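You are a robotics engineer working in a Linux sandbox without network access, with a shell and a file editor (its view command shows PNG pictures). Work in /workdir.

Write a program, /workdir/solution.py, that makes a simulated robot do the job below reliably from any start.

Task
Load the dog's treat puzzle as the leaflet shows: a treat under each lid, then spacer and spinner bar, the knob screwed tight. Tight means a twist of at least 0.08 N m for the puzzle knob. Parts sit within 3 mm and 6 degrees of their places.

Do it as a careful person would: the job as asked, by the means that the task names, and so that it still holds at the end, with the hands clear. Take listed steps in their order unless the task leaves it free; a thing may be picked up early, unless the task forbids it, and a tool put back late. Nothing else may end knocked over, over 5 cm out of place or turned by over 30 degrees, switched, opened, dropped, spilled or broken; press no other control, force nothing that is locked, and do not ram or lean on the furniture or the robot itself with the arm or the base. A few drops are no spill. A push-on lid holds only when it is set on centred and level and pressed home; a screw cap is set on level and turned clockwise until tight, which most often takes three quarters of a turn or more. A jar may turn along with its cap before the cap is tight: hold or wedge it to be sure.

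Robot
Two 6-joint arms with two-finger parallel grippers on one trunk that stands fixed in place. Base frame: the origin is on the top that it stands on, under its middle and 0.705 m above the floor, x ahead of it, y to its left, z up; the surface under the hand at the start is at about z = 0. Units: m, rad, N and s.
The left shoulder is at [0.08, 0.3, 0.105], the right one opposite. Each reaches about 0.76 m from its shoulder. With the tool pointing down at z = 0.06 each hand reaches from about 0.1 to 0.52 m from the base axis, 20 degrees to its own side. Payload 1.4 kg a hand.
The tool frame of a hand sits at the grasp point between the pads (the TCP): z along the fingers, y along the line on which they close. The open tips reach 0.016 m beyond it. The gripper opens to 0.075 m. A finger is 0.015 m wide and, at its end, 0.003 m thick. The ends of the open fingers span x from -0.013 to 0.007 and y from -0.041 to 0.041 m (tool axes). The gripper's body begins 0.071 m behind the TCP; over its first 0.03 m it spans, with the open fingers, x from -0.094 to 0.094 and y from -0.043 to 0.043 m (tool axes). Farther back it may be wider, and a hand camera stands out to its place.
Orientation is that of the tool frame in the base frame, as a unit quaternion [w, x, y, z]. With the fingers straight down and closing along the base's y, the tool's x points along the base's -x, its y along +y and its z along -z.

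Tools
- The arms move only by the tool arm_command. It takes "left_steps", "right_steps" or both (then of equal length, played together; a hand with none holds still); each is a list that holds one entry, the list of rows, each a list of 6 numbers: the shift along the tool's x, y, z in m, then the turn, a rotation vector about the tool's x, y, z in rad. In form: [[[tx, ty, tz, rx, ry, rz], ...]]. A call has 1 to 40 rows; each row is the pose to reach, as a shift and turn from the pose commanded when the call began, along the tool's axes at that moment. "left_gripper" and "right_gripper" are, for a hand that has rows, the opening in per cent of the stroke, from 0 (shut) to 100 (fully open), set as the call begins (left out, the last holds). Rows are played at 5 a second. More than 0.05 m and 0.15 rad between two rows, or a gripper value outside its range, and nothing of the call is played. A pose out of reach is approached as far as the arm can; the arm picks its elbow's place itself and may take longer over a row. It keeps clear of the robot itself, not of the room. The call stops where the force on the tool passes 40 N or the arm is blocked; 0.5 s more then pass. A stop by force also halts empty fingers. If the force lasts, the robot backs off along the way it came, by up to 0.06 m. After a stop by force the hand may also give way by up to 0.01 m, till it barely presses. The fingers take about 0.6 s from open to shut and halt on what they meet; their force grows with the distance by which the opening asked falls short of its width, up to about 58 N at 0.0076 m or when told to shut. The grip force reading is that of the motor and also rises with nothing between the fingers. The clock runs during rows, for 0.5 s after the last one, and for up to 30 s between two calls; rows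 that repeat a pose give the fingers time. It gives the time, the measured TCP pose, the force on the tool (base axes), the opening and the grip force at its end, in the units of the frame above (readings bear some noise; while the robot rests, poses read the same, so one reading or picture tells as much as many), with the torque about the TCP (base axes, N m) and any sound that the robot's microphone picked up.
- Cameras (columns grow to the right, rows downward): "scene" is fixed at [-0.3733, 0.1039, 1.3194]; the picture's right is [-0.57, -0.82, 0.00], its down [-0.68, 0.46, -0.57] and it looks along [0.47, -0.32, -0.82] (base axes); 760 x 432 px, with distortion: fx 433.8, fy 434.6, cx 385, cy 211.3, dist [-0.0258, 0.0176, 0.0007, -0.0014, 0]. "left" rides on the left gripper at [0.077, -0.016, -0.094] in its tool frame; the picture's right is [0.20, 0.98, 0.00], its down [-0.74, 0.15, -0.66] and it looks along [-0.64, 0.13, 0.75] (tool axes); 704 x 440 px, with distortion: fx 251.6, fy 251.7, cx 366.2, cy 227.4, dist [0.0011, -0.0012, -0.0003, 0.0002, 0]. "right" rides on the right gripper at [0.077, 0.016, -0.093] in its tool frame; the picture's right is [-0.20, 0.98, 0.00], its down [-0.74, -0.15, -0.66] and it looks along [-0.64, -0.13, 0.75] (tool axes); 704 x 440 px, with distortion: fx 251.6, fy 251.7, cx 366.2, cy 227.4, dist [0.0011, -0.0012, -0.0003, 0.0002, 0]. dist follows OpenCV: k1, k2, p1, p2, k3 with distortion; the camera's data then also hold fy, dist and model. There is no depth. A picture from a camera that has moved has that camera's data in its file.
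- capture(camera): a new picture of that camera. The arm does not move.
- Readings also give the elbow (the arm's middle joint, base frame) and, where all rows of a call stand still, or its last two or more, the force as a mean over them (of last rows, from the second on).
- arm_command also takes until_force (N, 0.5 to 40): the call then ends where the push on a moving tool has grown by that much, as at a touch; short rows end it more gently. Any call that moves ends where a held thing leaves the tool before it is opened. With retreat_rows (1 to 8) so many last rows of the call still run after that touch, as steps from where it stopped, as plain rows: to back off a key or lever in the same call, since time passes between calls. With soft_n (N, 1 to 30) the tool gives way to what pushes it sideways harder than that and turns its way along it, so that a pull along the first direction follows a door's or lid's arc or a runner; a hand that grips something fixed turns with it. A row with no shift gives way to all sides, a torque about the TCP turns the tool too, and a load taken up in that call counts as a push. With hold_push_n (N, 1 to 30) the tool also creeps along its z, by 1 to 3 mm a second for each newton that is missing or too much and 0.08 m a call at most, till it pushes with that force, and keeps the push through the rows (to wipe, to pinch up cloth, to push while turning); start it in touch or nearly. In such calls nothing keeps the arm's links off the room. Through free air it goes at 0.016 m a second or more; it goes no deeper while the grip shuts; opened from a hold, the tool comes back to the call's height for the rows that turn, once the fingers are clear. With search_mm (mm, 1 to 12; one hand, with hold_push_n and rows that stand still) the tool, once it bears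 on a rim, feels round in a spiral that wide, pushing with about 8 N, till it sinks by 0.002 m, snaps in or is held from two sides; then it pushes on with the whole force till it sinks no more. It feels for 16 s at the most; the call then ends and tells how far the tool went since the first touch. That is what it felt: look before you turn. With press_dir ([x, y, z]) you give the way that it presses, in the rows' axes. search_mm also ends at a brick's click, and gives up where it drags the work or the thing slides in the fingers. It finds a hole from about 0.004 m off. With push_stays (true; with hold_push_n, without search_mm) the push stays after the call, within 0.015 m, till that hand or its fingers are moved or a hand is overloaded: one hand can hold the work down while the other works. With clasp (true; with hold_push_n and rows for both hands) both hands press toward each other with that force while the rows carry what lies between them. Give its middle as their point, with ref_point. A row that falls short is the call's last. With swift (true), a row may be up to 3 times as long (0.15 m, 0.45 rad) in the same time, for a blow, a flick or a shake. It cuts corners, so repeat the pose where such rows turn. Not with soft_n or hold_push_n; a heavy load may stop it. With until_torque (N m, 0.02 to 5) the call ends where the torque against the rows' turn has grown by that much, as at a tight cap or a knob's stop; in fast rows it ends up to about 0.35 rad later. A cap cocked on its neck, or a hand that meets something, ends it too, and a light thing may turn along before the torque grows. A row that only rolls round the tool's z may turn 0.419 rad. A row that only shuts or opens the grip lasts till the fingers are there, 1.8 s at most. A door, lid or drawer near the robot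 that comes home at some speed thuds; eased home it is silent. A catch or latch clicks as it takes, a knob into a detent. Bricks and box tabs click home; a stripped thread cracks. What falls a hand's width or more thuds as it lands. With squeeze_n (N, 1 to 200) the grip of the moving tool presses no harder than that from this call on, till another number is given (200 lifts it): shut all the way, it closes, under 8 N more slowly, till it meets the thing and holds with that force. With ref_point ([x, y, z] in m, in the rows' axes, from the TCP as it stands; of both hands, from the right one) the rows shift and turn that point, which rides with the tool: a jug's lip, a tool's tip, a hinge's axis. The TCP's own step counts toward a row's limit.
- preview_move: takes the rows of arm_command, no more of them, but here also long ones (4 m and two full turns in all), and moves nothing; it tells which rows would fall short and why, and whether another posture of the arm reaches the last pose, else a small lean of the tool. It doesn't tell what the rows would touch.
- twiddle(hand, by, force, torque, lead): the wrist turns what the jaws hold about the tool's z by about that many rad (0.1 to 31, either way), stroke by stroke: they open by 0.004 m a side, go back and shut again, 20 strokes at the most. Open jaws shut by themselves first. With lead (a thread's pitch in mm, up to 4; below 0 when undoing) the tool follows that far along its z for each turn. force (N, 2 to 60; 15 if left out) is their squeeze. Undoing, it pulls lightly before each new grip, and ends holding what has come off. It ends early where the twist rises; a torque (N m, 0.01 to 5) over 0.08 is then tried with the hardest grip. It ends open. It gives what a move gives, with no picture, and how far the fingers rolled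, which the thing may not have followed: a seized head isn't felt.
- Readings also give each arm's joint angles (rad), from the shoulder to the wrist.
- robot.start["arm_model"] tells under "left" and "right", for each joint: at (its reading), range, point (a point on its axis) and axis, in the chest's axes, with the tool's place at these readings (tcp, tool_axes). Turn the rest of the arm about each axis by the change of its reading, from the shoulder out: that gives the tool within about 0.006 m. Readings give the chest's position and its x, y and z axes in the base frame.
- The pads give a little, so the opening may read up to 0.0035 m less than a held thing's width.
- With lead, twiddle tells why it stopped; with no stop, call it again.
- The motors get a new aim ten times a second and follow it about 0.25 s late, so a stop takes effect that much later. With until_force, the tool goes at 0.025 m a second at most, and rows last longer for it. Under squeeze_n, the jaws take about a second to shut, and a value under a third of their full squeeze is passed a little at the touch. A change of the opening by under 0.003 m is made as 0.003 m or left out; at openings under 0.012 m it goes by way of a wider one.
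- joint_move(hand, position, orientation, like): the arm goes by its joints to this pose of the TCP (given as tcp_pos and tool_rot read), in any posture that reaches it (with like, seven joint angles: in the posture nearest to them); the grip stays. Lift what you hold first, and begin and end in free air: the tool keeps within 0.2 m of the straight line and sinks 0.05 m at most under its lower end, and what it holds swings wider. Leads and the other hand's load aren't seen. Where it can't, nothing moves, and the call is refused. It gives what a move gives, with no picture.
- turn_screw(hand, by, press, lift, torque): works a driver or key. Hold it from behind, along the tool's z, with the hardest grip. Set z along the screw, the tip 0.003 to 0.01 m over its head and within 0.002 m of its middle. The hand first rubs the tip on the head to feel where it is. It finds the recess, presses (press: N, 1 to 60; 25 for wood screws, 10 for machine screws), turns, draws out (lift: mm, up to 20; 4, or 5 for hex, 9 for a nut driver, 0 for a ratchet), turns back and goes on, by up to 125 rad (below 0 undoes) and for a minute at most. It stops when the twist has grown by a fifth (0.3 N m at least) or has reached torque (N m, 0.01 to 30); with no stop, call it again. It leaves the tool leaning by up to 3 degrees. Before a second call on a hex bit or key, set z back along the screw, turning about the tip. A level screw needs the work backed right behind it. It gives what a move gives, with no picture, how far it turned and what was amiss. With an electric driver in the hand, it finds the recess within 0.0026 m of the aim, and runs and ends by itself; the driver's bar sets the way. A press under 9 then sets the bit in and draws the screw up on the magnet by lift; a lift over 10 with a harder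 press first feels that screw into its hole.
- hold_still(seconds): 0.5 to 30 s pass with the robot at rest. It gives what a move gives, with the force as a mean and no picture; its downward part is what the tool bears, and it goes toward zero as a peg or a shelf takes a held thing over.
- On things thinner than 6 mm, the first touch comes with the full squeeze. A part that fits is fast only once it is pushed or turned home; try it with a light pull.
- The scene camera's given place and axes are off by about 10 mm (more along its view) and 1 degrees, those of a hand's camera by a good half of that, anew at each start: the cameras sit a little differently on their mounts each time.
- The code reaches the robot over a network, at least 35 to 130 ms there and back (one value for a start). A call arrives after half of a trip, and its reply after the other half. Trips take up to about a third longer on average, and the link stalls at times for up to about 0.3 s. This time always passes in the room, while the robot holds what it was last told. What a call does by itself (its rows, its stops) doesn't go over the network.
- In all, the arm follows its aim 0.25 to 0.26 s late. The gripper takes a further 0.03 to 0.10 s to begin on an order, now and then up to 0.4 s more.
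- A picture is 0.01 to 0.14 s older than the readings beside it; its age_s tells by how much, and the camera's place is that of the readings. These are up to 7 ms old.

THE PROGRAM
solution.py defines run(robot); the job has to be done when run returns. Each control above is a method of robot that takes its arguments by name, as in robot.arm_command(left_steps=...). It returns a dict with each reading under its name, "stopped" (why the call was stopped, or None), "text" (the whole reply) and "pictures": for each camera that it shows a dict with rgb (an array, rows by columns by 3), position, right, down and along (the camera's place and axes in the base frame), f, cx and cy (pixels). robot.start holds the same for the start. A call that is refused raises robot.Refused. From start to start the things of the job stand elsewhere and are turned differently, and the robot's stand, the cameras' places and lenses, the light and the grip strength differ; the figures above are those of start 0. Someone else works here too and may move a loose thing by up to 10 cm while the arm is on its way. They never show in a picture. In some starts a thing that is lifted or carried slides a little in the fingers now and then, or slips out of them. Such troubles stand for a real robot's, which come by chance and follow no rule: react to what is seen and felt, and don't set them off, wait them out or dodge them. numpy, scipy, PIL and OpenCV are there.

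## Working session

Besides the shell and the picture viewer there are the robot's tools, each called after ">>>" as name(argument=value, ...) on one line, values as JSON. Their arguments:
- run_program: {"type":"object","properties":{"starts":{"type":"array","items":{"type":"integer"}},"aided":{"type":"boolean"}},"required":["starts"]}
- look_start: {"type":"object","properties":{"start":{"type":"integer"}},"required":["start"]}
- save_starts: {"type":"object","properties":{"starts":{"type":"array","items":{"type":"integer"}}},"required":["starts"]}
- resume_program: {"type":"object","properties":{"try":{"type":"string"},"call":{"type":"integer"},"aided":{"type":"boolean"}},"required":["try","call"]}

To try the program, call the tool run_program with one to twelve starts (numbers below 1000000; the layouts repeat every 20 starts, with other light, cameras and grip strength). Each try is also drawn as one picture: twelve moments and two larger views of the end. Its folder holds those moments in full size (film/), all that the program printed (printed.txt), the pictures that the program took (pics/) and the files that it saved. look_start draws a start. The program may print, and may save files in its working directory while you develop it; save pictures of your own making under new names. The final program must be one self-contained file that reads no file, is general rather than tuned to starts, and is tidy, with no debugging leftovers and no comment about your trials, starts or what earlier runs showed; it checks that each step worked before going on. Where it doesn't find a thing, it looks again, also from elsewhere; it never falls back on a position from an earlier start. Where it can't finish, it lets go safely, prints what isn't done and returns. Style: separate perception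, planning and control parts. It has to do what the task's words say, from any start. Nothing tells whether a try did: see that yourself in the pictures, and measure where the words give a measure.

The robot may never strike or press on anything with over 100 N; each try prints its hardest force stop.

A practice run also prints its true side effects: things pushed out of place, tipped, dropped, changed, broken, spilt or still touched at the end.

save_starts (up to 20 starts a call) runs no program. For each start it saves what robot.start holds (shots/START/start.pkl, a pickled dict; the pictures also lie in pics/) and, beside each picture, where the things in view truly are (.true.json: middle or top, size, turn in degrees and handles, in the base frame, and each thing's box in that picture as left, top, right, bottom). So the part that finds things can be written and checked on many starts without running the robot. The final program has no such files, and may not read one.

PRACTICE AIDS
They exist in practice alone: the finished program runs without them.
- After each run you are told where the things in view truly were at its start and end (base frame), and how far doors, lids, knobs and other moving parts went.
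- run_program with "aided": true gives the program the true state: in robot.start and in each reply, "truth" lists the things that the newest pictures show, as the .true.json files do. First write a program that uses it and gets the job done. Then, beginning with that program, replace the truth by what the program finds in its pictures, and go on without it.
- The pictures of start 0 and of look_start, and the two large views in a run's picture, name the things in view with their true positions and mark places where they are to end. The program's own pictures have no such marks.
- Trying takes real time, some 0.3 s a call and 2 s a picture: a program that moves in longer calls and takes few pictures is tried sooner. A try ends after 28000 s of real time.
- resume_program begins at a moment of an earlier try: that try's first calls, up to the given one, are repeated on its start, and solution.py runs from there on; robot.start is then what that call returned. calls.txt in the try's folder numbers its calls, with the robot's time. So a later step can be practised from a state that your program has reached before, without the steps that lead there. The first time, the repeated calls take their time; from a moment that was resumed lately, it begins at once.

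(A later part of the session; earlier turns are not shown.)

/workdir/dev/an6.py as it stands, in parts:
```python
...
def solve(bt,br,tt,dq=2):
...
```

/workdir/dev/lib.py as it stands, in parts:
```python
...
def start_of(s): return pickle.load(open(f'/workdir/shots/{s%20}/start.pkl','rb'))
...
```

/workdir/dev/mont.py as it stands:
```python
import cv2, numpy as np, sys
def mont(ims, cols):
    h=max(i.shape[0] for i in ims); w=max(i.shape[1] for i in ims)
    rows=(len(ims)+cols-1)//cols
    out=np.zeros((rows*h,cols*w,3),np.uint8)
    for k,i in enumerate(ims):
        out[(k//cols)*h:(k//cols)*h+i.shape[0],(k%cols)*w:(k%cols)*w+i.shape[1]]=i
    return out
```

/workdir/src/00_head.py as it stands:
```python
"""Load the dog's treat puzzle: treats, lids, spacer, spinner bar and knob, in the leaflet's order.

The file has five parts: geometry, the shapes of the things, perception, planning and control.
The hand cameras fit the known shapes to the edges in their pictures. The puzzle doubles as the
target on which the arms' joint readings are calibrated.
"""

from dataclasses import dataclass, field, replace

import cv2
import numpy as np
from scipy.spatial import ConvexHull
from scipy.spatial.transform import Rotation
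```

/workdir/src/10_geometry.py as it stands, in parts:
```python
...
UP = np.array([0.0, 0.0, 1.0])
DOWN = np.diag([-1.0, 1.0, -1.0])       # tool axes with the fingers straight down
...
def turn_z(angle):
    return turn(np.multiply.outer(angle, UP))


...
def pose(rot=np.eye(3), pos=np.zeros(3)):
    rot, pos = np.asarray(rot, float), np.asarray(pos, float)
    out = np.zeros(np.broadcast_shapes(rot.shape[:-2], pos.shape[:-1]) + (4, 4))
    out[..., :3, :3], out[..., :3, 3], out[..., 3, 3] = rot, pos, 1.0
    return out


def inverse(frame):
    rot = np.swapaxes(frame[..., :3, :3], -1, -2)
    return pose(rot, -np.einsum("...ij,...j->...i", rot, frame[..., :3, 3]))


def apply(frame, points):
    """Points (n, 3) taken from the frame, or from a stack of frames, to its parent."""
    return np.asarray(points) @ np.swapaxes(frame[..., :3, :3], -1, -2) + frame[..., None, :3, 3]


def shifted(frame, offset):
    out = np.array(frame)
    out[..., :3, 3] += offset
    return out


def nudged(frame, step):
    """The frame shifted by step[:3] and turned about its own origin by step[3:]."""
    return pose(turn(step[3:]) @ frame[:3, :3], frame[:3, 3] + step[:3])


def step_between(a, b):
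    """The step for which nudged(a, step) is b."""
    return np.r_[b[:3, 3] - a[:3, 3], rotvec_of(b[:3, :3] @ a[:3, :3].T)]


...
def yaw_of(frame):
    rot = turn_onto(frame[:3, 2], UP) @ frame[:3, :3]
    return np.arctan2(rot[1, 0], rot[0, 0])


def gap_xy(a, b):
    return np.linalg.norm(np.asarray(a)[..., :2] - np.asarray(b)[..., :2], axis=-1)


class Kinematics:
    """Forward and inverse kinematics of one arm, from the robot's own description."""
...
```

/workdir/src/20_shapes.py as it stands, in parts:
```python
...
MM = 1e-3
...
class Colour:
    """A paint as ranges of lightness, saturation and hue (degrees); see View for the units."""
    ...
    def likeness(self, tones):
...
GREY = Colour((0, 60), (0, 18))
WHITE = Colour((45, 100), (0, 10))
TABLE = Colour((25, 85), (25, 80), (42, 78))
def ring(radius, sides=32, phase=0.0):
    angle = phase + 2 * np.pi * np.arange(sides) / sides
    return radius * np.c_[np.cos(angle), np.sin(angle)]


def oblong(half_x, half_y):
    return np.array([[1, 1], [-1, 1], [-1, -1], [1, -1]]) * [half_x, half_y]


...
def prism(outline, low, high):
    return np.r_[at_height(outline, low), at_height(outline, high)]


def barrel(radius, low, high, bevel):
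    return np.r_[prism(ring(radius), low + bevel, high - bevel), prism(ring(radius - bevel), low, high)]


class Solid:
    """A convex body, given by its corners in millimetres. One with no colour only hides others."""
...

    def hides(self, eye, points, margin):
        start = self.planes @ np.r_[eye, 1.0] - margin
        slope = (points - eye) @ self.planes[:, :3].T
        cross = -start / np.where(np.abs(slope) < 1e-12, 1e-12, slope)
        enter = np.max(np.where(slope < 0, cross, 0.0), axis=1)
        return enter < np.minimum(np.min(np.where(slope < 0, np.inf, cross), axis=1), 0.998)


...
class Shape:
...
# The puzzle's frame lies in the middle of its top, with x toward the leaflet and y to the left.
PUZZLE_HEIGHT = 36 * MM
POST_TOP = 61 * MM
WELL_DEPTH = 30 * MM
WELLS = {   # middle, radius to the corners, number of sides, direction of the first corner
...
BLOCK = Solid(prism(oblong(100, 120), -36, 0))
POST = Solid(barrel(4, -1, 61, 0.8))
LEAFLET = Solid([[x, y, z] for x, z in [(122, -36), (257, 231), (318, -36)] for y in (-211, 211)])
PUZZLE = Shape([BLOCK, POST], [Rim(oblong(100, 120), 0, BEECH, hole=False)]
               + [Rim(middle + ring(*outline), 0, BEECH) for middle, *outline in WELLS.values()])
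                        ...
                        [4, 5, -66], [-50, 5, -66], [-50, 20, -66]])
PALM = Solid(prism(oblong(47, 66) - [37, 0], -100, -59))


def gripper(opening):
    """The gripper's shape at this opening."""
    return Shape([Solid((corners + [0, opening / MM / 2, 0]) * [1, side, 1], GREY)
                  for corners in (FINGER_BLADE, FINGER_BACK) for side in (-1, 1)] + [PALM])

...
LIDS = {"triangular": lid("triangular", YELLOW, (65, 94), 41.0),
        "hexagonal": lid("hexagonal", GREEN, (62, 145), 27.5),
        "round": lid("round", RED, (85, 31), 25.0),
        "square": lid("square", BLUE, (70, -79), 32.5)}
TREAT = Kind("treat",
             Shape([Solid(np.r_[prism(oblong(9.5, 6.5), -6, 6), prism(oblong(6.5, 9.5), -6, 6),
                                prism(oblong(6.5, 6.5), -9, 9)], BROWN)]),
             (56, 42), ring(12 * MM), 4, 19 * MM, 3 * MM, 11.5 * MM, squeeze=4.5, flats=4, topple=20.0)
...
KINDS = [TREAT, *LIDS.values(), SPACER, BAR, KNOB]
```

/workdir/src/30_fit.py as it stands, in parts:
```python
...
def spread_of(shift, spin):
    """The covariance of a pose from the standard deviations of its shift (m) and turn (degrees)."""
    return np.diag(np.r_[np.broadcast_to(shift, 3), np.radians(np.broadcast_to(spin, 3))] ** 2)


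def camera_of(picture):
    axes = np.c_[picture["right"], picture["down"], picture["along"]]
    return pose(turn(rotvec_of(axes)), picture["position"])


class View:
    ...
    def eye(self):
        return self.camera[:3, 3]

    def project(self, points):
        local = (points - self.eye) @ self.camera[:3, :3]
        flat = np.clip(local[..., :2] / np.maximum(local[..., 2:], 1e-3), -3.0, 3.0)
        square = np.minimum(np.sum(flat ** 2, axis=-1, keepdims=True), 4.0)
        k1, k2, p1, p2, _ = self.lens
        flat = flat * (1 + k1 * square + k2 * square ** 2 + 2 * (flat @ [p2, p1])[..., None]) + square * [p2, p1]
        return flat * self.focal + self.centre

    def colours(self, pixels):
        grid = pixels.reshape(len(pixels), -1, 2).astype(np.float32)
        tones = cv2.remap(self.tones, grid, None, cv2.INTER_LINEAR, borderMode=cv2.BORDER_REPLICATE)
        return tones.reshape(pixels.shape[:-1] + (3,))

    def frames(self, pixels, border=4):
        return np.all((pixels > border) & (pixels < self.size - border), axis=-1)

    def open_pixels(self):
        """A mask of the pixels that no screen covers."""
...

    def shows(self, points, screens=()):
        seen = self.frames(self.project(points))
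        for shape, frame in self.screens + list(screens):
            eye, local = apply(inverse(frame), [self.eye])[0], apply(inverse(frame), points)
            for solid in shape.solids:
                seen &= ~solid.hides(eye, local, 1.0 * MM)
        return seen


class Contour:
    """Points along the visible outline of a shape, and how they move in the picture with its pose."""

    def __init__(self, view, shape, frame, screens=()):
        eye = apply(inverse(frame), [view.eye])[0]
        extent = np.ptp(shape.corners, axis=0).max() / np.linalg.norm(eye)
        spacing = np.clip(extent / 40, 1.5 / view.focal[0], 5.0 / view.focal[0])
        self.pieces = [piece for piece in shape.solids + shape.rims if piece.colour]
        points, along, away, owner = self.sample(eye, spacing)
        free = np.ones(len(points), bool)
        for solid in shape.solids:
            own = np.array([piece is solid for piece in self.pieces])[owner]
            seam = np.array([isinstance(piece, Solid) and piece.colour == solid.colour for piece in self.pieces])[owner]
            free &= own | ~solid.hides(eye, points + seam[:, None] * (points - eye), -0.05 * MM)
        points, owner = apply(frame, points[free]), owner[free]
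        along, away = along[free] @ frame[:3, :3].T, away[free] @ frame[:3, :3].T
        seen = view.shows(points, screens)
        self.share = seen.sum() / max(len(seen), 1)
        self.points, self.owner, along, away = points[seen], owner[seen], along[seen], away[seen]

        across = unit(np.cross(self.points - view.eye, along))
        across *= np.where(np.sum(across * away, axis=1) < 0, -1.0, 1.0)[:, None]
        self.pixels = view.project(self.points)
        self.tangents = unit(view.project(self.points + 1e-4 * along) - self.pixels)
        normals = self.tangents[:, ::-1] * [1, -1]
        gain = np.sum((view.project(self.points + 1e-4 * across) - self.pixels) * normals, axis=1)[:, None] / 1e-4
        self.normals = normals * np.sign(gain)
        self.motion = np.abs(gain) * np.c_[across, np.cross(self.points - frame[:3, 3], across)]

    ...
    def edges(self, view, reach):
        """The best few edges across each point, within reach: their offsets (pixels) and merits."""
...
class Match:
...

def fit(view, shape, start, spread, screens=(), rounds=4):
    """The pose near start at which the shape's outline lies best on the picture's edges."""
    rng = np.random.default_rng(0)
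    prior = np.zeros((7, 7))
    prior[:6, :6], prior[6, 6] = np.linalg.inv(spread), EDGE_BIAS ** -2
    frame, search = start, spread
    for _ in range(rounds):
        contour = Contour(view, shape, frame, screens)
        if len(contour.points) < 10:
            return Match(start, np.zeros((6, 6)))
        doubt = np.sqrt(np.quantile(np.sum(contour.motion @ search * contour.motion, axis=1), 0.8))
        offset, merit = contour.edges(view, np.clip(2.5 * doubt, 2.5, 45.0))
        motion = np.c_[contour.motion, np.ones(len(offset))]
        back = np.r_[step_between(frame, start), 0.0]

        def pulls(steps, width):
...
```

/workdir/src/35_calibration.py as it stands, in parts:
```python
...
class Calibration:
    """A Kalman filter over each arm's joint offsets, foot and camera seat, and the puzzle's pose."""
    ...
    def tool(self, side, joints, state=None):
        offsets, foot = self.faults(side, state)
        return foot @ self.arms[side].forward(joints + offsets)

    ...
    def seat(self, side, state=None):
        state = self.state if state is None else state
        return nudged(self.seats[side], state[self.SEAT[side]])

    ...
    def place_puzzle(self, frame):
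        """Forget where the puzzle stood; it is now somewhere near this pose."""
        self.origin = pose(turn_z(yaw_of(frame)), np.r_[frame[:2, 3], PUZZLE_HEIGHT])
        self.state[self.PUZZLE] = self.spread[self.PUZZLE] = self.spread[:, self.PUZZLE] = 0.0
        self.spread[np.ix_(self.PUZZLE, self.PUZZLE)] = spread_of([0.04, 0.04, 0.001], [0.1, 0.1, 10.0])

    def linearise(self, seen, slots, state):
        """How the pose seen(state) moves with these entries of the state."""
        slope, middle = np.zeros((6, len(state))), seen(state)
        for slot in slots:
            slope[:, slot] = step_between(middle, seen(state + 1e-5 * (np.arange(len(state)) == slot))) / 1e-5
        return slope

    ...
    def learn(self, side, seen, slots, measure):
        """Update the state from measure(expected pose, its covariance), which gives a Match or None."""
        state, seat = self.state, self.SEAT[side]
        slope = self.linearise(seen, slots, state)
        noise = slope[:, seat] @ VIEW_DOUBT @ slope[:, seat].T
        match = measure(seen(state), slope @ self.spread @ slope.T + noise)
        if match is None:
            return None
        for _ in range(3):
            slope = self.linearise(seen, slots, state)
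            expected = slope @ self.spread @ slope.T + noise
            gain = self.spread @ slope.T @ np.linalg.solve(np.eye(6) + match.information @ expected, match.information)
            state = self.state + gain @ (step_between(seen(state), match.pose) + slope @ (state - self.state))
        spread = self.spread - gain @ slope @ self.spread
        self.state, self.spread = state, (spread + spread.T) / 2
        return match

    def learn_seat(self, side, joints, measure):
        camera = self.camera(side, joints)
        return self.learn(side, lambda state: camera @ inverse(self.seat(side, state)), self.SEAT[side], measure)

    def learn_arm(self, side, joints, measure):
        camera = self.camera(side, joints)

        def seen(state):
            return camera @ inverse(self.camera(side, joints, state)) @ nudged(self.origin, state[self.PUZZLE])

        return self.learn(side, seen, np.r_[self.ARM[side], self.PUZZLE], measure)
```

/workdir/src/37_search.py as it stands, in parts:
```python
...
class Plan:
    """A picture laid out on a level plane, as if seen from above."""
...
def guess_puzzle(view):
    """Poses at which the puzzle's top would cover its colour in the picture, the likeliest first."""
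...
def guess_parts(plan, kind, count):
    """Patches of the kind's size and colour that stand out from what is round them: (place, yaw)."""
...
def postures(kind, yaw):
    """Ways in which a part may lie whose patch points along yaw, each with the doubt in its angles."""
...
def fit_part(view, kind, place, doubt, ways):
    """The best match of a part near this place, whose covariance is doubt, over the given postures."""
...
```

View /workdir/view/a.png

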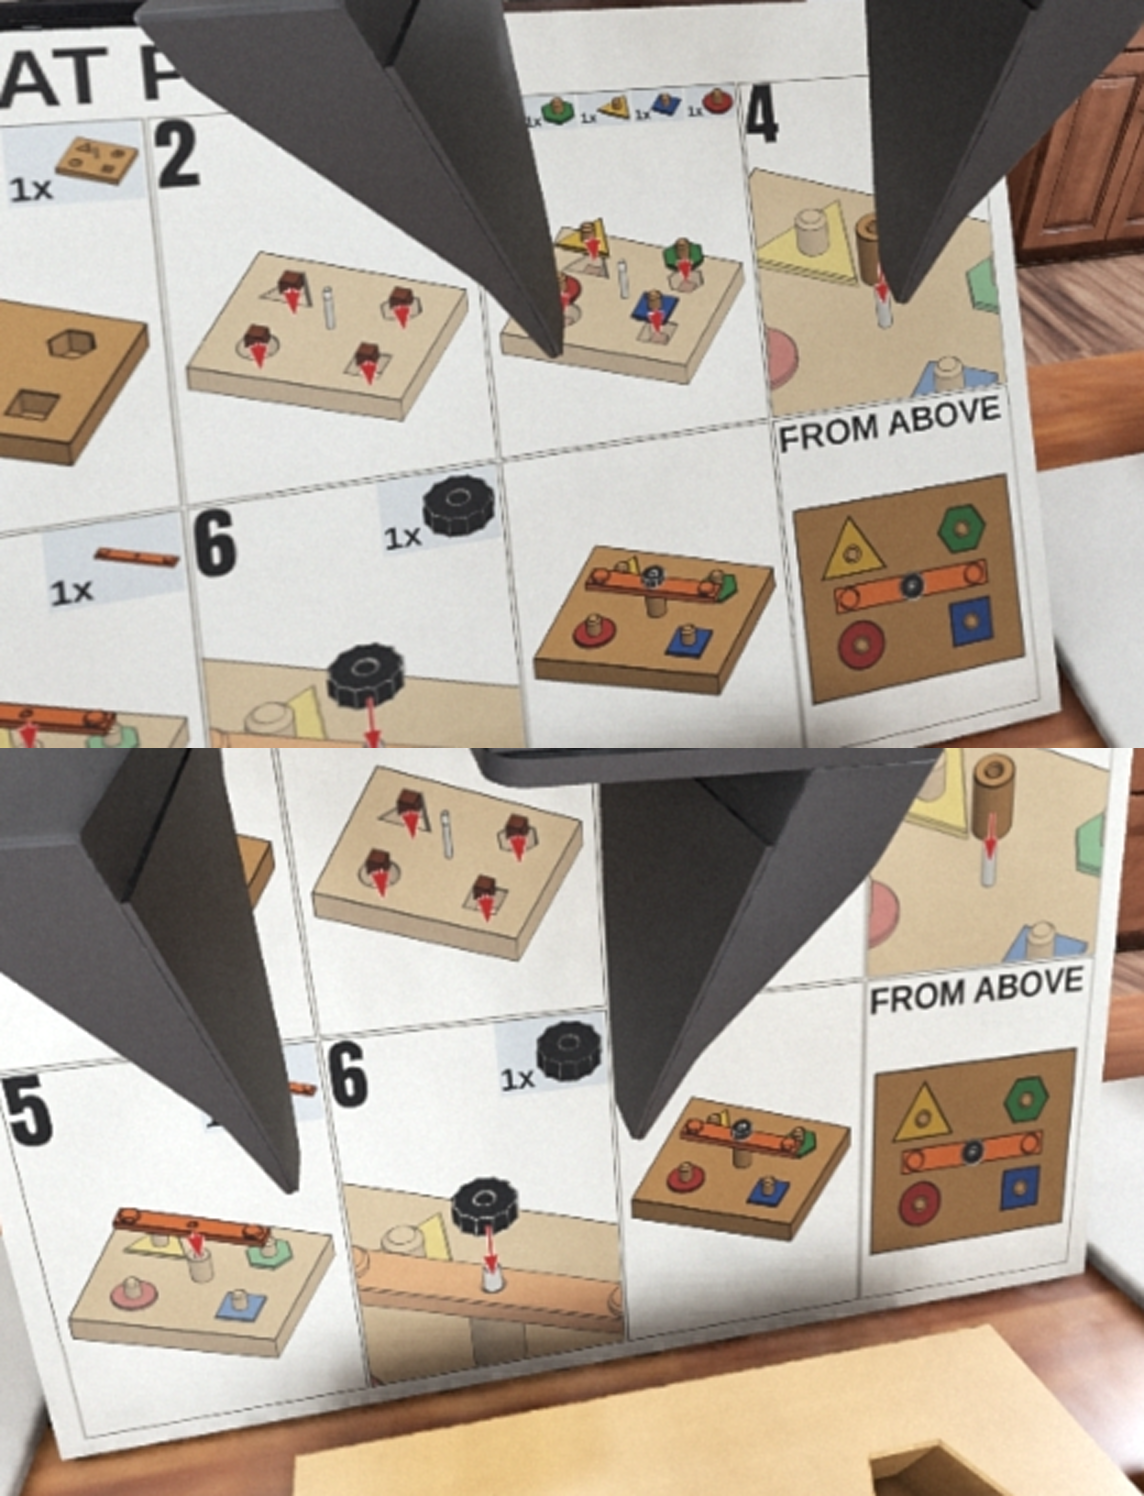

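```bash
cd /workdir/dev && cat > /tmp/k.py <<'E'
import sys; sys.path.insert(0,'/workdir/dev')
from lib import *
k=Kinematics(start_of(0),'right'); print(k.limits.T, k.points, k.axes, k.home)
for z in [.02,.06,.11,.13]:
  for r in [.1,.15,.2,.25,.3,.35,.4,.44]:
    print(z,r,k.solve(pose(DOWN,k.base+[r,0,z]))[1:4], k.solve(pose(turn_z(1.57)@DOWN,k.base+[r,0,z]))[1:4])
upper, fore = k.points[2] - k.points[1], k.points[3] - k.points[2]; print(np.arctan2(fore[0], fore[2]))
E
python3 /tmp/k.py; cat ../runs/004_start0/printed.txt | head -40 | cut -c1-330; head -30 ../runs/004_start0/calls.txt | cut -c1-200
```

```text
[[-2.58 -1.54  0.03 -1.54  0.03 -2.06]
 [ 3.02  2.06  3.05  1.54  3.11  2.06]] [[ 0.06 -0.3   0.06]
 [ 0.08 -0.3   0.1 ]
 [ 0.08 -0.3   0.37]
 [ 0.33 -0.3   0.43]
 [ 0.36 -0.3   0.35]
 [ 0.33 -0.3   0.32]] [[ 0.  0.  1.]
 [ 0.  1. -0.]
 [ 0.  1. -0.]
 [ 0.  1. -0.]
 [-1.  0.  0.]
 [-0. -0. -1.]] [[-1.    0.    0.    0.28]
 [ 0.    1.    0.   -0.3 ]
 [ 0.    0.   -1.    0.19]
 [ 0.    0.    0.    1.  ]]
0.02 0.1 [-0.45  2.59  1.  ] [-0.63  2.67  1.1 ]
0.02 0.15 [-0.21  2.44  0.91] [-0.39  2.56  0.97]
0.02 0.2 [-0.01  2.27  0.89] [-0.17  2.41  0.9 ]
0.02 0.25 [0.17 2.07 0.9 ] [0.02 2.23 0.89]
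0.02 0.3 [0.35 1.84 0.95] [0.2  2.03 0.91]
0.02 0.35 [0.53 1.58 1.04] [0.38 1.8  0.97]
0.02 0.4 [0.73 1.25 1.16] [0.56 1.53 1.06]
0.02 0.44 [0.93 0.89 1.32] [0.72 1.27 1.16]
0.06 0.1 [-0.49  2.45  1.18] [-0.66  2.52  1.28]
0.06 0.15 [-0.27  2.32  1.1 ] [-0.44  2.42  1.16]
0.06 0.2 [-0.07  2.15  1.06] [-0.23  2.29  1.08]
0.06 0.25 [0.12 1.96 1.06] [-0.03  2.12  1.06]
0.06 0.3 [0.3  1.74 1.1 ] [0.15 1.92 1.07]
0.06 0.35 [0.49 1.47 1.18] [0.33 1.69 1.11]
0.06 0.4 [0.71 1.12 1.31] [0.53 1.42 1.2 ]
0.06 0.44 [0.96 0.68 1.5 ] [0.7  1.14 1.3 ]
0.11 0.1 [-0.5   2.26  1.39] [-0.65  2.32  1.47]
0.11 0.15 [-0.3   2.14  1.3 ] [-0.45  2.23  1.36]
0.11 0.2 [-0.1   1.98  1.26] [-0.26  2.11  1.29]
0.11 0.25 [0.09 1.8  1.26] [-0.07  1.95  1.26]
0.11 0.3 [0.28 1.57 1.3 ] [0.12 1.76 1.26]
0.11 0.35 [0.48 1.29 1.38] [0.31 1.52 1.31]
0.11 0.4 [0.73 0.88 1.53] [0.52 1.23 1.39]
0.11 0.44 [nan nan nan] [0.72 0.9  1.52]
0.13 0.1 [-0.5   2.18  1.46] [-0.64  2.24  1.54]
0.13 0.15 [-0.3   2.06  1.38] [-0.45  2.15  1.44]
0.13 0.2 [-0.11  1.91  1.34] [-0.26  2.03  1.37]
0.13 0.25 [0.08 1.72 1.34] [-0.07  1.87  1.34]
0.13 0.3 [0.28 1.49 1.38] [0.12 1.68 1.34]
0.13 0.35 [0.49 1.19 1.46] [0.31 1.44 1.39]
0.13 0.4 [0.77 0.74 1.63] [0.53 1.13 1.48]
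0.13 0.44 [nan nan nan] [0.75 0.76 1.62]
1.3308805924353424
('base', 0, 0, 0.02) left hand would fall short: row 5, 6, 7, 8, 9, 10, 11, 12, 13, 14, 15, 16 (row 5: the arm would meet the robot's body; short by 0.004 m and 0.0 rad; no clear posture reaches the last pose from here)
('base', 0, 0, 0.07) left hand would fall short: row 8, 9, 10, 11, 12, 13, 14, 15, 16 (row 8: the arm would meet the robot's body; short by 0.007 m and 0.0 rad; no clear posture reaches the last pose from here)
('base', 0, -15, 0.02) left hand would fall short: row 8, 9, 10, 11, 12, 13, 14, 15, 16 (row 8: the arm would meet the robot's body; short by 0.004 m and 0.0 rad; no clear posture reaches the last pose from here)
('base', 0, -15, 0.07) left hand would fall short: row 11, 12, 13, 14, 15, 16 (row 11: the arm would meet the robot's body; short by 0.005 m and 0.0 rad; no clear posture reaches the last pose from here; it does with the tool turned by [0.244, 0.0, -0.07] rad about the base axes)
('base', 45, 0, 0.02) left hand would fall short: row 12, 13, 14, 15, 16 (row 12: the arm would meet the robot's body; short by 0.01 m and 0.0 rad; no clear posture reaches the last pose from here)
('base', 45, 0, 0.07) left hand would fall short: row 12, 13, 14, 15, 16 (row 12: the arm would meet the robot's body; short by 0.011 m and 0.0 rad; no clear posture reaches the last pose from here)
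('base', 45, -15, 0.02) left hand would fall short: row 14, 15, 16 (row 14: the arm would meet the robot's body; short by 0.012 m and 0.0 rad; no clear posture reaches the last pose from here)
('base', 45, -15, 0.07) left hand would fall short: row 13, 14, 15, 16 (row 13: the arm would meet the robot's body; short by 0.013 m and 0.0 rad; no clear posture reaches the last pose from here)
('base', 90, 0, 0.02) left hand would fall short: row 9, 10, 11, 12, 13, 14, 15, 16 (row 9: the arm would meet the robot's body; short by 0.012 m and 0.0 rad; no clear posture reaches the last pose from here)
('base', 90, 0, 0.07) left hand would fall short: row 9, 10, 11, 12, 13, 14, 15, 16 (row 9: the arm would meet the robot's body; short by 0.005 m and 0.0 rad; no clear posture reaches the last pose from here)
('base', 90, -15, 0.02) left hand would fall short: row 10, 11, 12, 13, 14, 15, 16 (row 10: the arm would meet the robot's body; short by 0.004 m and 0.0 rad; no clear posture reaches the last pose from here)
('base', 90, -15, 0.07) left hand would fall short: row 11, 12, 13, 14, 15, 16 (row 11: the arm would meet the robot's body; short by 0.011 m and 0.0 rad; no clear posture reaches the last pose from here)
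('base', -90, 0, 0.02) left hand would fall short: row 9, 10, 11, 12, 13, 14, 15, 16 (row 9: the arm would meet the robot's body; short by 0.008 m and 0.0 rad; no clear posture reaches the last pose from here)
('base', -90, 0, 0.07) left hand would fall short: row 9, 10, 11, 12, 13, 14, 15, 16 (row 9: the arm would meet the robot's body; short by 0.004 m and 0.0 rad; no clear posture reaches the last pose from here)
('base', -90, -15, 0.02) left hand would fall short: row 11, 12, 13, 14, 15, 16 (row 11: the arm would meet the robot's body; short by 0.013 m and 0.0 rad; no clear posture reaches the last pose from here)
('base', -90, -15, 0.07) left hand would fall short: row 11, 12, 13, 14, 15, 16 (row 11: the arm would meet the robot's body; short by 0.01 m and 0.0 rad; no clear posture reaches the last pose from here)
('pole', 0, 0.18, 0.03) left hand would fall short: row 11, 12, 13, 14 (row 11: the arm would meet the robot's body; short by 0.017 m and 0.105 rad; no clear posture reaches the last pose from here; it does with the tool turned by [0.07, 0.244, 0.0] rad about the base axes)
('pole', 0, 0.18, 0.13) every row is in reach
('pole', 0, 0.23, 0.03) left hand would fall short: row 10, 11, 12, 13, 14 (row 10: the arm would meet the robot's body; short by 0.009 m and 0.035 rad; no clear posture reaches the last pose from here; it does with the tool turned by [-0.506, 0.14, 0.0] rad about the base axes)
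('pole', 0, 0.23, 0.13) left hand would fall short: row 12, 13, 14 (row 12: the arm would meet the robot's body; short by 0.014 m and 0.052 rad; no clear posture reaches the last pose from here; it does with the tool turned by [-0.506, 0.14, 0.0] rad about the base axes)
('pole', 0, 0.3, 0.03) left hand would fall short: row 10, 11, 12, 13, 14 (row 10: the arm would meet the robot's body; short by 0.016 m and 0.052 rad; no clear posture reaches the last pose from here)
('pole', 0, 0.3, 0.13) left hand would fall short: row 12, 13, 14 (row 12: the arm would meet the robot's body; short by 0.021 m and 0.07 rad; no clear posture reaches the last pose from here)
('pole', 90, 0.18, 0.03) every row is in reach
('pole', 90, 0.18, 0.13) every row is in reach
('pole', 90, 0.23, 0.03) left hand would fall short: row 12, 13, 14 (row 12: the arm would meet the robot's body; short by 0.016 m and 0.07 rad; no clear posture reaches the last pose from here)
('pole', 90, 0.23, 0.13) every row is in reach
('pole', 90, 0.3, 0.03) left hand would fall short: row 11, 12, 13, 14 (row 11: the arm would meet the robot's body; short by 0.029 m and 0.087 rad; no clear posture reaches the last pose from here)
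('pole', 90, 0.3, 0.13) left hand would fall short: row 11, 12, 13, 14 (row 11: the arm would meet the robot's body; short by 0.005 m and 0.017 rad; no clear posture reaches the last pose from here; it does with the tool turned by [-0.122, 0.227, 0.0] rad about the base axes)
('pole', -90, 0.18, 0.03) left hand would fall short: row 12 (row 12: the arm would meet the robot's body; short by 0.015 m and 5.899 rad; another posture of the arm reaches the last pose)
('pole', -90, 0.18, 0.13) left hand would fall short: row 12, 13, 14 (row 12: joint 6 at its end (1 is at the shoulder); short by 0.008 m and 2.426 rad; another posture of the arm reaches the last pose)
('pole', -90, 0.23, 0.03) left hand would fall short: row 9, 10, 11, 12, 13, 14 (row 9: the arm would meet the robot's body; short by 0.014 m and 0.052 rad; no clear posture reaches the last pose from here)
('pole', -90, 0.23, 0.13) left hand would fall short: row 11, 12, 13, 14 (row 11: the arm would meet the robot's body; short by 0.019 m and 0.087 rad; no clear posture reaches the last pose from here; it does with the tool turned by [-0.07, -0.244, 0.0] rad about the base axes)
('pole', -90, 0.3, 0.03) left hand would fall short: row 9, 10, 11, 12, 13, 14 (row 9: the arm would meet the robot's body; short by 0.011 m and 0.035 rad; no clear posture reaches the last pose from here)
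('pole', -90, 0.3, 0.13) left hand would fall short: row 11, 12, 13, 14 (row 11: the arm would meet the robot's body; short by 0.022 m and 0.07 rad; no clear posture reaches the last pose from here)
                                                                                                                                                                                                                                                                                                                                          
1 1.2 s joint_move
2 2.8 s joint_move
3 2.8 s capture
4 4.2 s joint_move
5 4.3 s capture
6 5.7 s joint_move
7 5.8 s capture
8 6.9 s joint_move
9 6.9 s capture
10 8.4 s joint_move
11 8.5 s capture
12 9.9 s joint_move
13 10.0 s capture
14 11.5 s joint_move
15 12.3 s arm_command
16 13.5 s arm_command
17 15.7 s arm_command
18 16.8 s arm_command
19 17.6 s arm_command
20 18.8 s arm_command
21 21.0 s arm_command
22 22.1 s arm_command
23 22.9 s arm_command
24 24.1 s arm_command
25 26.2 s arm_command
26 27.6 s arm_command
27 28.4 s arm_command
28 29.6 s arm_command
29 31.7 s arm_command
30 32.9 s arm_command
```

```bash
cd /workdir && cp -r src dev/src_v0 && python3 - <<'E'
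import re
def sub(f,a,b,n=1):
    s=open(f).read(); assert s.count(a)>=1,(f,a); open(f,'w').write(s.replace(a,b) if n==0 else s.replace(a,b,n))
sub('src/00_head.py','from dataclasses import dataclass, field, replace\n','from dataclasses import dataclass, field\nfrom functools import lru_cache\n')
f='src/20_shapes.py'
sub(f,'WHITE = Colour','STEEL = Colour((20, 100), (0, 18))\nWHITE = Colour')
sub(f,'POST = Solid(barrel(4, -1, 61, 0.8))','POST = Solid(barrel(4, -1, 61, 0.8), STEEL)')
sub(f,'LEAFLET = Solid([[x, y, z] for x, z in [(122, -36), (257, 231), (318, -36)] for y in (-211, 211)])','LEAFLET = Shape([Solid([[x, y, z] for x, z in [(122, -36), (257, 231), (318, -36)] for y in (-211, 211)])])')
sub(f,'PUZZLE_HEIGHT = 36 * MM\n','PUZZLE_HEIGHT = 36 * MM\nBOARD_HEIGHT = 9 * MM\n')
sub(f,'''PALM = Solid(prism(oblong(47, 66) - [37, 0], -100, -59))


def gripper(opening):
''','''PALM = Solid(prism(oblong(47, 66) - [37, 0], -100, -59))
FULL_OPENING = 75 * MM


@lru_cache(maxsize=None)
def gripper(opening):
''')
sub(f,'''    def hides(self, eye''','''    def skin(self, spacing):
        """Points along the edges."""
        lines = [np.linspace(a, b, 2 + int(np.linalg.norm(b - a) / spacing)) for a, b in self.edges]
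        return np.unique(np.round(np.concatenate(lines), 6), axis=0)

    def hides(self, eye''')
f='src/30_fit.py'
sub(f,'''    def shows(self, points, screens=()):
        seen = self.frames(self.project(points))
        for shape, frame in self.screens + list(screens):
            eye, local''','''    def shows(self, points, own=None):
        """Which points are in the picture and not hidden, other than by their own shape."""
        seen = self.frames(self.project(points))
        for shape, frame in self.screens:
            if shape is own:
                continue
            eye, local''')
sub(f,'def __init__(self, view, shape, frame, screens=()):','def __init__(self, view, shape, frame):')
sub(f,'seen = view.shows(points, screens)','seen = view.shows(points, shape)')
sub(f,'def fit(view, shape, start, spread, screens=(), rounds=4):','def fit(view, shape, start, spread, rounds=4):')
sub(f,'Contour(view, shape, frame, screens)','Contour(view, shape, frame)')
sub(f,'''def fit(view''','''def blend(frame, spread, match):
    """A pose and its covariance after taking in a match, and how much the match surprised (chi squared)."""
    weight = np.linalg.solve(np.eye(6) + match.information @ spread, match.information)
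    step = step_between(frame, match.pose)
    return nudged(frame, spread @ weight @ step), spread - spread @ weight @ spread, step @ weight @ step


def fit(view''')
sub(f,'''def camera_of(picture):''','''def turned_spread(rot, spread):
    both = np.kron(np.eye(2), rot)
    return both @ spread @ both.T


def camera_of(picture):''')
f='src/35_calibration.py'
sub(f,'''        """Update the state from measure(expected pose, its covariance), which gives a Match or None."""
''','''        """Update the state from measure(expected pose, its covariance), which gives a Match or None.

        Returns the likeliest pose of the target in that picture, or None."""
''')
sub(f,'''        match = measure(seen(state), slope @ self.spread @ slope.T + noise)
        if match is None:
            return None
''','''        expected = slope @ self.spread @ slope.T + noise
        match = measure(seen(state), expected)
        if match is None:
            return None
        likeliest = blend(seen(state), expected, match)[0]
''')
sub(f,'''(spread + spread.T) / 2
        return match''','''(spread + spread.T) / 2
        return likeliest''')
sub(f,'''        return self.learn(side, lambda state: camera @ inverse(self.seat(side, state)), self.SEAT[side], measure)

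    def learn_arm(self, side, joints, measure):
''','''        self.learn(side, lambda state: camera @ inverse(self.seat(side, state)), self.SEAT[side], measure)

    def learn_arm(self, side, joints, measure):
        """Learn from a sight of the puzzle. Returns where the camera then truly stood, or None."""
''')
sub(f,'''        return self.learn(side, seen, np.r_[self.ARM[side], self.PUZZLE], measure)''','''        puzzle = self.learn(side, seen, np.r_[self.ARM[side], self.PUZZLE], measure)
        return None if puzzle is None else self.puzzle @ inverse(puzzle) @ camera''')
sub(f,'''    def linearise(self''','''    def loosen_puzzle(self, shift, spin):
        """Allow for the puzzle having been pushed a little."""
        self.spread[np.ix_(self.PUZZLE, self.PUZZLE)] += spread_of([shift, shift, 0.0], [0.0, 0.0, spin])

    def linearise(self''')
E
cat > src/40_scene.py <<'E'


# ----------------------------------------------------------------------------
# Perception: what stands where
# ----------------------------------------------------------------------------

SEARCH_AREA = np.array([0.32, 0.6])     # half sizes of the area round the puzzle in which parts are sought
CLOSE = 0.23                            # a look from nearer than this is a close one
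SURE = 0.4                              # the support with which a match is believed


@dataclass(eq=False)
class Thing:
    """A part that lies about, or one that is held; the pose of that is in the tool's frame."""

    kind: Kind
    pose: np.ndarray
    spread: np.ndarray
    sighting: np.ndarray = None     # the pose before it is taken to rest on something
    evidence: float = 0.0
    seen_in: View = None            # the latest close look that showed it well

    @property
    def place(self):
        return self.pose[:3, 3]


class Snapshot(View):
    """A hand camera's picture, with the state of that hand."""

    def __init__(self, picture, side, joints, opening, load):
        super().__init__(picture, None)
        self.side, self.joints, self.opening, self.load = side, joints, round(opening, 3), load
        self.tool = None


class Floor:
    """A map of where the pictures have shown the bare table, and where a white board."""

    CELL = 5 * MM
    CORNER = np.array([-0.1, -0.95])

    def __init__(self):
        cells = np.moveaxis(np.mgrid[:160, :380], 0, -1) * self.CELL + self.CORNER
        self.points = np.dstack([cells, np.full(cells.shape[:2], BOARD_HEIGHT / 2)])
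        self.votes = np.zeros(cells.shape[:2] + (3,))

    def add(self, view):
        pixels = view.project(self.points)
        seen = view.frames(pixels) & (gap_xy(self.points, view.eye) < 2.2 * view.eye[2])
        column, row = np.moveaxis(np.where(seen[..., None], pixels, 0).astype(int), -1, 0)
        seen &= view.open_pixels()[row, column]
        weight = seen * np.minimum(0.015 / np.sum((self.points - view.eye) ** 2, axis=-1), 0.4)
        tones = view.colours(pixels)
        votes = np.dstack([np.ones(seen.shape), TABLE.likeness(tones), WHITE.likeness(tones)])
        self.votes += weight[..., None] * (votes - self.votes)

    def shares(self, points):
        """How much each point has looked like the table, and how much like a board."""
        cells = np.round((points[..., :2] - self.CORNER) / self.CELL).astype(int)
        votes = self.votes[tuple(np.moveaxis(np.clip(cells, 0, np.array(self.votes.shape[:2]) - 1), -1, 0))]
        return votes[..., 1] / (votes[..., 0] + 0.005), votes[..., 2] / (votes[..., 0] + 0.005)

    def height(self, points):
        table, board = self.shares(points)
        return BOARD_HEIGHT * (board > 0.7 * table + 0.05)


class Scene:
    """All that is known about the things, kept up to date from the hand cameras' pictures."""

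    def __init__(self, start):
        self.calibration, self.floor = Calibration(start), Floor()
        self.stage = None       # where the puzzle first stood; the leaflet and the boards stand round that
        self.missing = {kind: 4 if kind is TREAT else 1 for kind in KINDS}
        self.candidates = []    # what looks like the parts that still lie about
        self.fitted = []        # (kind, pose in the puzzle's frame) of the parts on top of the puzzle
        self.mirages = []       # (kind, place) where the fingers found nothing

    @property
    def puzzle(self):
        return self.calibration.puzzle

    def ranked(self, kind):
        return sorted((thing for thing in self.candidates if thing.kind is kind), key=lambda thing: -thing.evidence)

    def loose(self):
        return [thing for kind, count in self.missing.items() for thing in self.ranked(kind)[:count]]

    def over_puzzle(self, points, margin=0.0):
        return np.all(np.abs(apply(inverse(self.puzzle), points)[..., :2]) < BLOCK.corners[:, :2].max(0) + margin, -1)

    def aim(self, view, camera=None):
        """Give a picture its camera's pose, and the things that may hide others in it."""
        view.camera = self.calibration.camera(view.side, view.joints) if camera is None else camera
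        view.tool = view.camera @ inverse(self.calibration.seat(view.side))
        view.screens = [(gripper(view.opening), view.tool)]
        if view.load:
            view.screens.append((view.load.kind.shape, view.tool @ view.load.pose))
        if self.stage is not None:
            view.screens += [(PUZZLE, self.puzzle), (LEAFLET, self.stage)]
            view.screens += [(kind.shape, self.puzzle @ place) for kind, place in self.fitted]

    def learn_seat(self, view):
        """Refine how the camera sits on the hand, from the fingers in its picture."""
        def measure(tool, spread):
            match = fit(view, gripper(view.opening), tool, spread)
            return match if match.support > SURE else None

        self.aim(view)
        self.calibration.learn_seat(view.side, view.joints, measure)

    def find_puzzle(self, view):
        """Search a whole picture for the puzzle, and go by what it shows if it is there."""
        self.aim(view)
        view.screens = [screen for screen in view.screens if screen[0] is not PUZZLE][:2 if view.load else 1]
        search = spread_of([12 * MM, 12 * MM, 2 * MM], [0.5, 0.5, 5.0])
        matches = [fit(view, PUZZLE, guess, search + self.calibration.doubt(view.side, view.joints, guess))
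                   for guess in guess_puzzle(view)]
        best = max(matches, key=lambda match: match.support * match.count, default=None)
        if best is None or best.support < 0.65 or best.count < 80 or best.share < 0.4:
            return False
        self.calibration.place_puzzle(best.pose)
        self.calibration.learn_arm(view.side, view.joints, lambda *_: best)
        if self.stage is None:
            self.stage = self.puzzle
        return True

    def locate(self, view):
        """Refine the calibration and this picture's camera pose on the puzzle; tell whether that showed."""
        def measure(puzzle, spread):
            match = fit(view, PUZZLE, puzzle, 2 * spread + spread_of(3 * MM, 0.7))
            return match if match.support > 0.6 and match.count > 50 else None

        self.aim(view)
        camera = self.calibration.learn_arm(view.side, view.joints, measure)
        self.aim(view, camera)
        return camera is not None

    def searchable(self, points):
        inside = np.all(np.abs(apply(inverse(self.stage), points)[:, :2]) < SEARCH_AREA, axis=1)
        for arm in self.calibration.arms.values():
            inside &= np.any(np.abs(points - arm.base)[:, :2] > [0.045, 0.11], axis=1)
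        return inside & (gap_xy(points, np.zeros(2)) > 0.06)

    def scan(self, view):
        """Take in all the loose parts that a picture shows, and doubt those that it should show."""
        self.floor.add(view)
        plan = Plan(view, 18 * MM, 3 * MM, allowed=self.searchable)
        for kind in [kind for kind, count in self.missing.items() if count]:
            known = [thing for thing in self.ranked(kind) if view.shows(thing.place[None])[0]]
            matches = [self.follow(view, thing) for thing in known]
            matches += [self.examine(view, kind, place, yaw)
                        for place, yaw in guess_parts(plan, kind, self.missing[kind] + 2)]
            apart, taken = max(0.8 * kind.width, 0.7 * np.abs(kind.patch).max()), []
            for match in sorted(matches, key=lambda match: -match.support * np.sqrt(match.share)):
                place = match.pose[:3, 3]
                mirages = [spot for other, spot in self.mirages if other is kind]
                if all(gap_xy(place, spot) > apart for spot in taken + mirages):
                    taken.append(place)
                    self.record(view, kind, match, apart)
        self.candidates = [thing for thing in self.candidates if thing.evidence > 0.15]

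    def follow(self, view, thing):
        return fit(view, thing.kind.shape, thing.pose, spread_of(4 * MM, 6.0))

    def examine(self, view, kind, place, yaw):
        """The best match of a part that a patch at this place may belong to."""
        ray = (place - view.eye) / (place[2] - view.eye[2])
        place = view.eye + ray * (kind.foot + BOARD_HEIGHT / 2 - view.eye[2])
        height = (5 * MM) ** 2 + self.calibration.doubt(view.side, view.joints, pose(pos=place))[2, 2]
        doubt = np.outer(ray, ray) * height + np.diag([5 * MM, 5 * MM, 2 * MM]) ** 2
        match = fit_part(view, kind, place, doubt, postures(kind, yaw))
        if kind in LIDS.values():
            match.support = max(match.support, 0.35)    # nothing else on the table has a lid's colour
        return match

    def record(self, view, kind, match, apart):
        distance = np.linalg.norm(match.pose[:3, 3] - view.eye)
        weight = np.clip((0.16 / distance) ** 2, 0.25, 0.8) * match.share
        thing = next((thing for thing in self.ranked(kind) if gap_xy(thing.place, match.pose[:3, 3]) < apart), None)
        start, spread = match.pose, spread_of(8 * MM, 15.0)
        if thing is None:
            thing = Thing(kind, start, spread, start, 0.8 * match.support * np.sqrt(match.share))
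            self.candidates.append(thing)
        else:
            thing.evidence += weight * (match.support - thing.evidence)
            if match.support < SURE or match.share < 0.5 or (thing.seen_in and distance > CLOSE):
                return
            earlier, doubt = pose(start[:3, :3], thing.sighting[:3, 3]), spread.copy()
            doubt[:3, :3] = thing.spread[:3, :3]
            if blend(earlier, doubt, match)[2] < 16.0:
                start, spread = earlier, doubt
        thing.sighting, thing.spread, _ = blend(start, spread, match)
        thing.spread = thing.spread + spread_of(1.0 * MM + distance / 300, 1.5 + 5 * distance)
        thing.pose = self.rested(thing)
        if match.support >= SURE and match.share >= 0.5 and distance < CLOSE:
            thing.seen_in = view

    def rested(self, thing):
        """The likeliest pose of a sighted part, given that it rests on the table, a board or the puzzle."""
        frame, kind = thing.sighting, thing.kind
        if self.over_puzzle(frame[None, :3, 3])[0]:
            levels = [(PUZZLE_HEIGHT, 1.0)]
        else:
            around = frame[:2, 3] + ring(kind.width + 8 * MM, 16)
            table, board = (share.mean() + 0.02 for share in self.floor.shares(around))
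            levels = [(0.0, table / (table + board)), (BOARD_HEIGHT, board / (table + board))]
        options = [(30.0, frame)]
        for level, chance in levels:
            upright = pose(turn_z(yaw_of(frame)), np.r_[frame[:2, 3], level + kind.foot])
            leaning = shifted(frame, (level - apply(frame, kind.shape.corners)[:, 2].min()) * UP)
            for rest, doubt, rarity in [(upright, spread_of([9, 9, 0.7 * MM], [0.3, 0.3, 999]), 0.0),
                                        (leaning, spread_of([9, 9, 2.0 * MM], 999), 9.0)]:
                found, _, surprise = blend(frame, thing.spread, Match(rest, np.linalg.inv(doubt)))
                options.append((surprise + rarity - 2 * np.log(chance), found))
        return min(options, key=lambda option: option[0])[1]

    def track_load(self, view):
        """Refine the pose of the held part in the tool's frame; tell whether it showed."""
        load, rot = view.load, view.tool[:3, :3]
        start, shape = view.tool @ load.pose, load.kind.shape
        for shift, spin in [(2 * MM, 4.0), (6 * MM, 15.0)]:
            slipped = load.spread + spread_of([shift, 0.5 * MM, shift], [1.5, spin, spin / 2])
            match = fit(view, shape, start, turned_spread(rot, slipped))
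            if match.support > 0.55:
                break
        if match.support < SURE:
            return False
        match.information = match.information / 3
        found, spread, surprise = blend(start, turned_spread(rot, load.spread + spread_of(0.15 * MM, 0.2)), match)
        if surprise > 20.0:
            found, spread, _ = blend(start, turned_spread(rot, slipped), match)
        load.pose, load.spread = inverse(view.tool) @ found, turned_spread(rot.T, spread)
        self.aim(view, view.camera)
        return True
E
```

```text
(no output)
```

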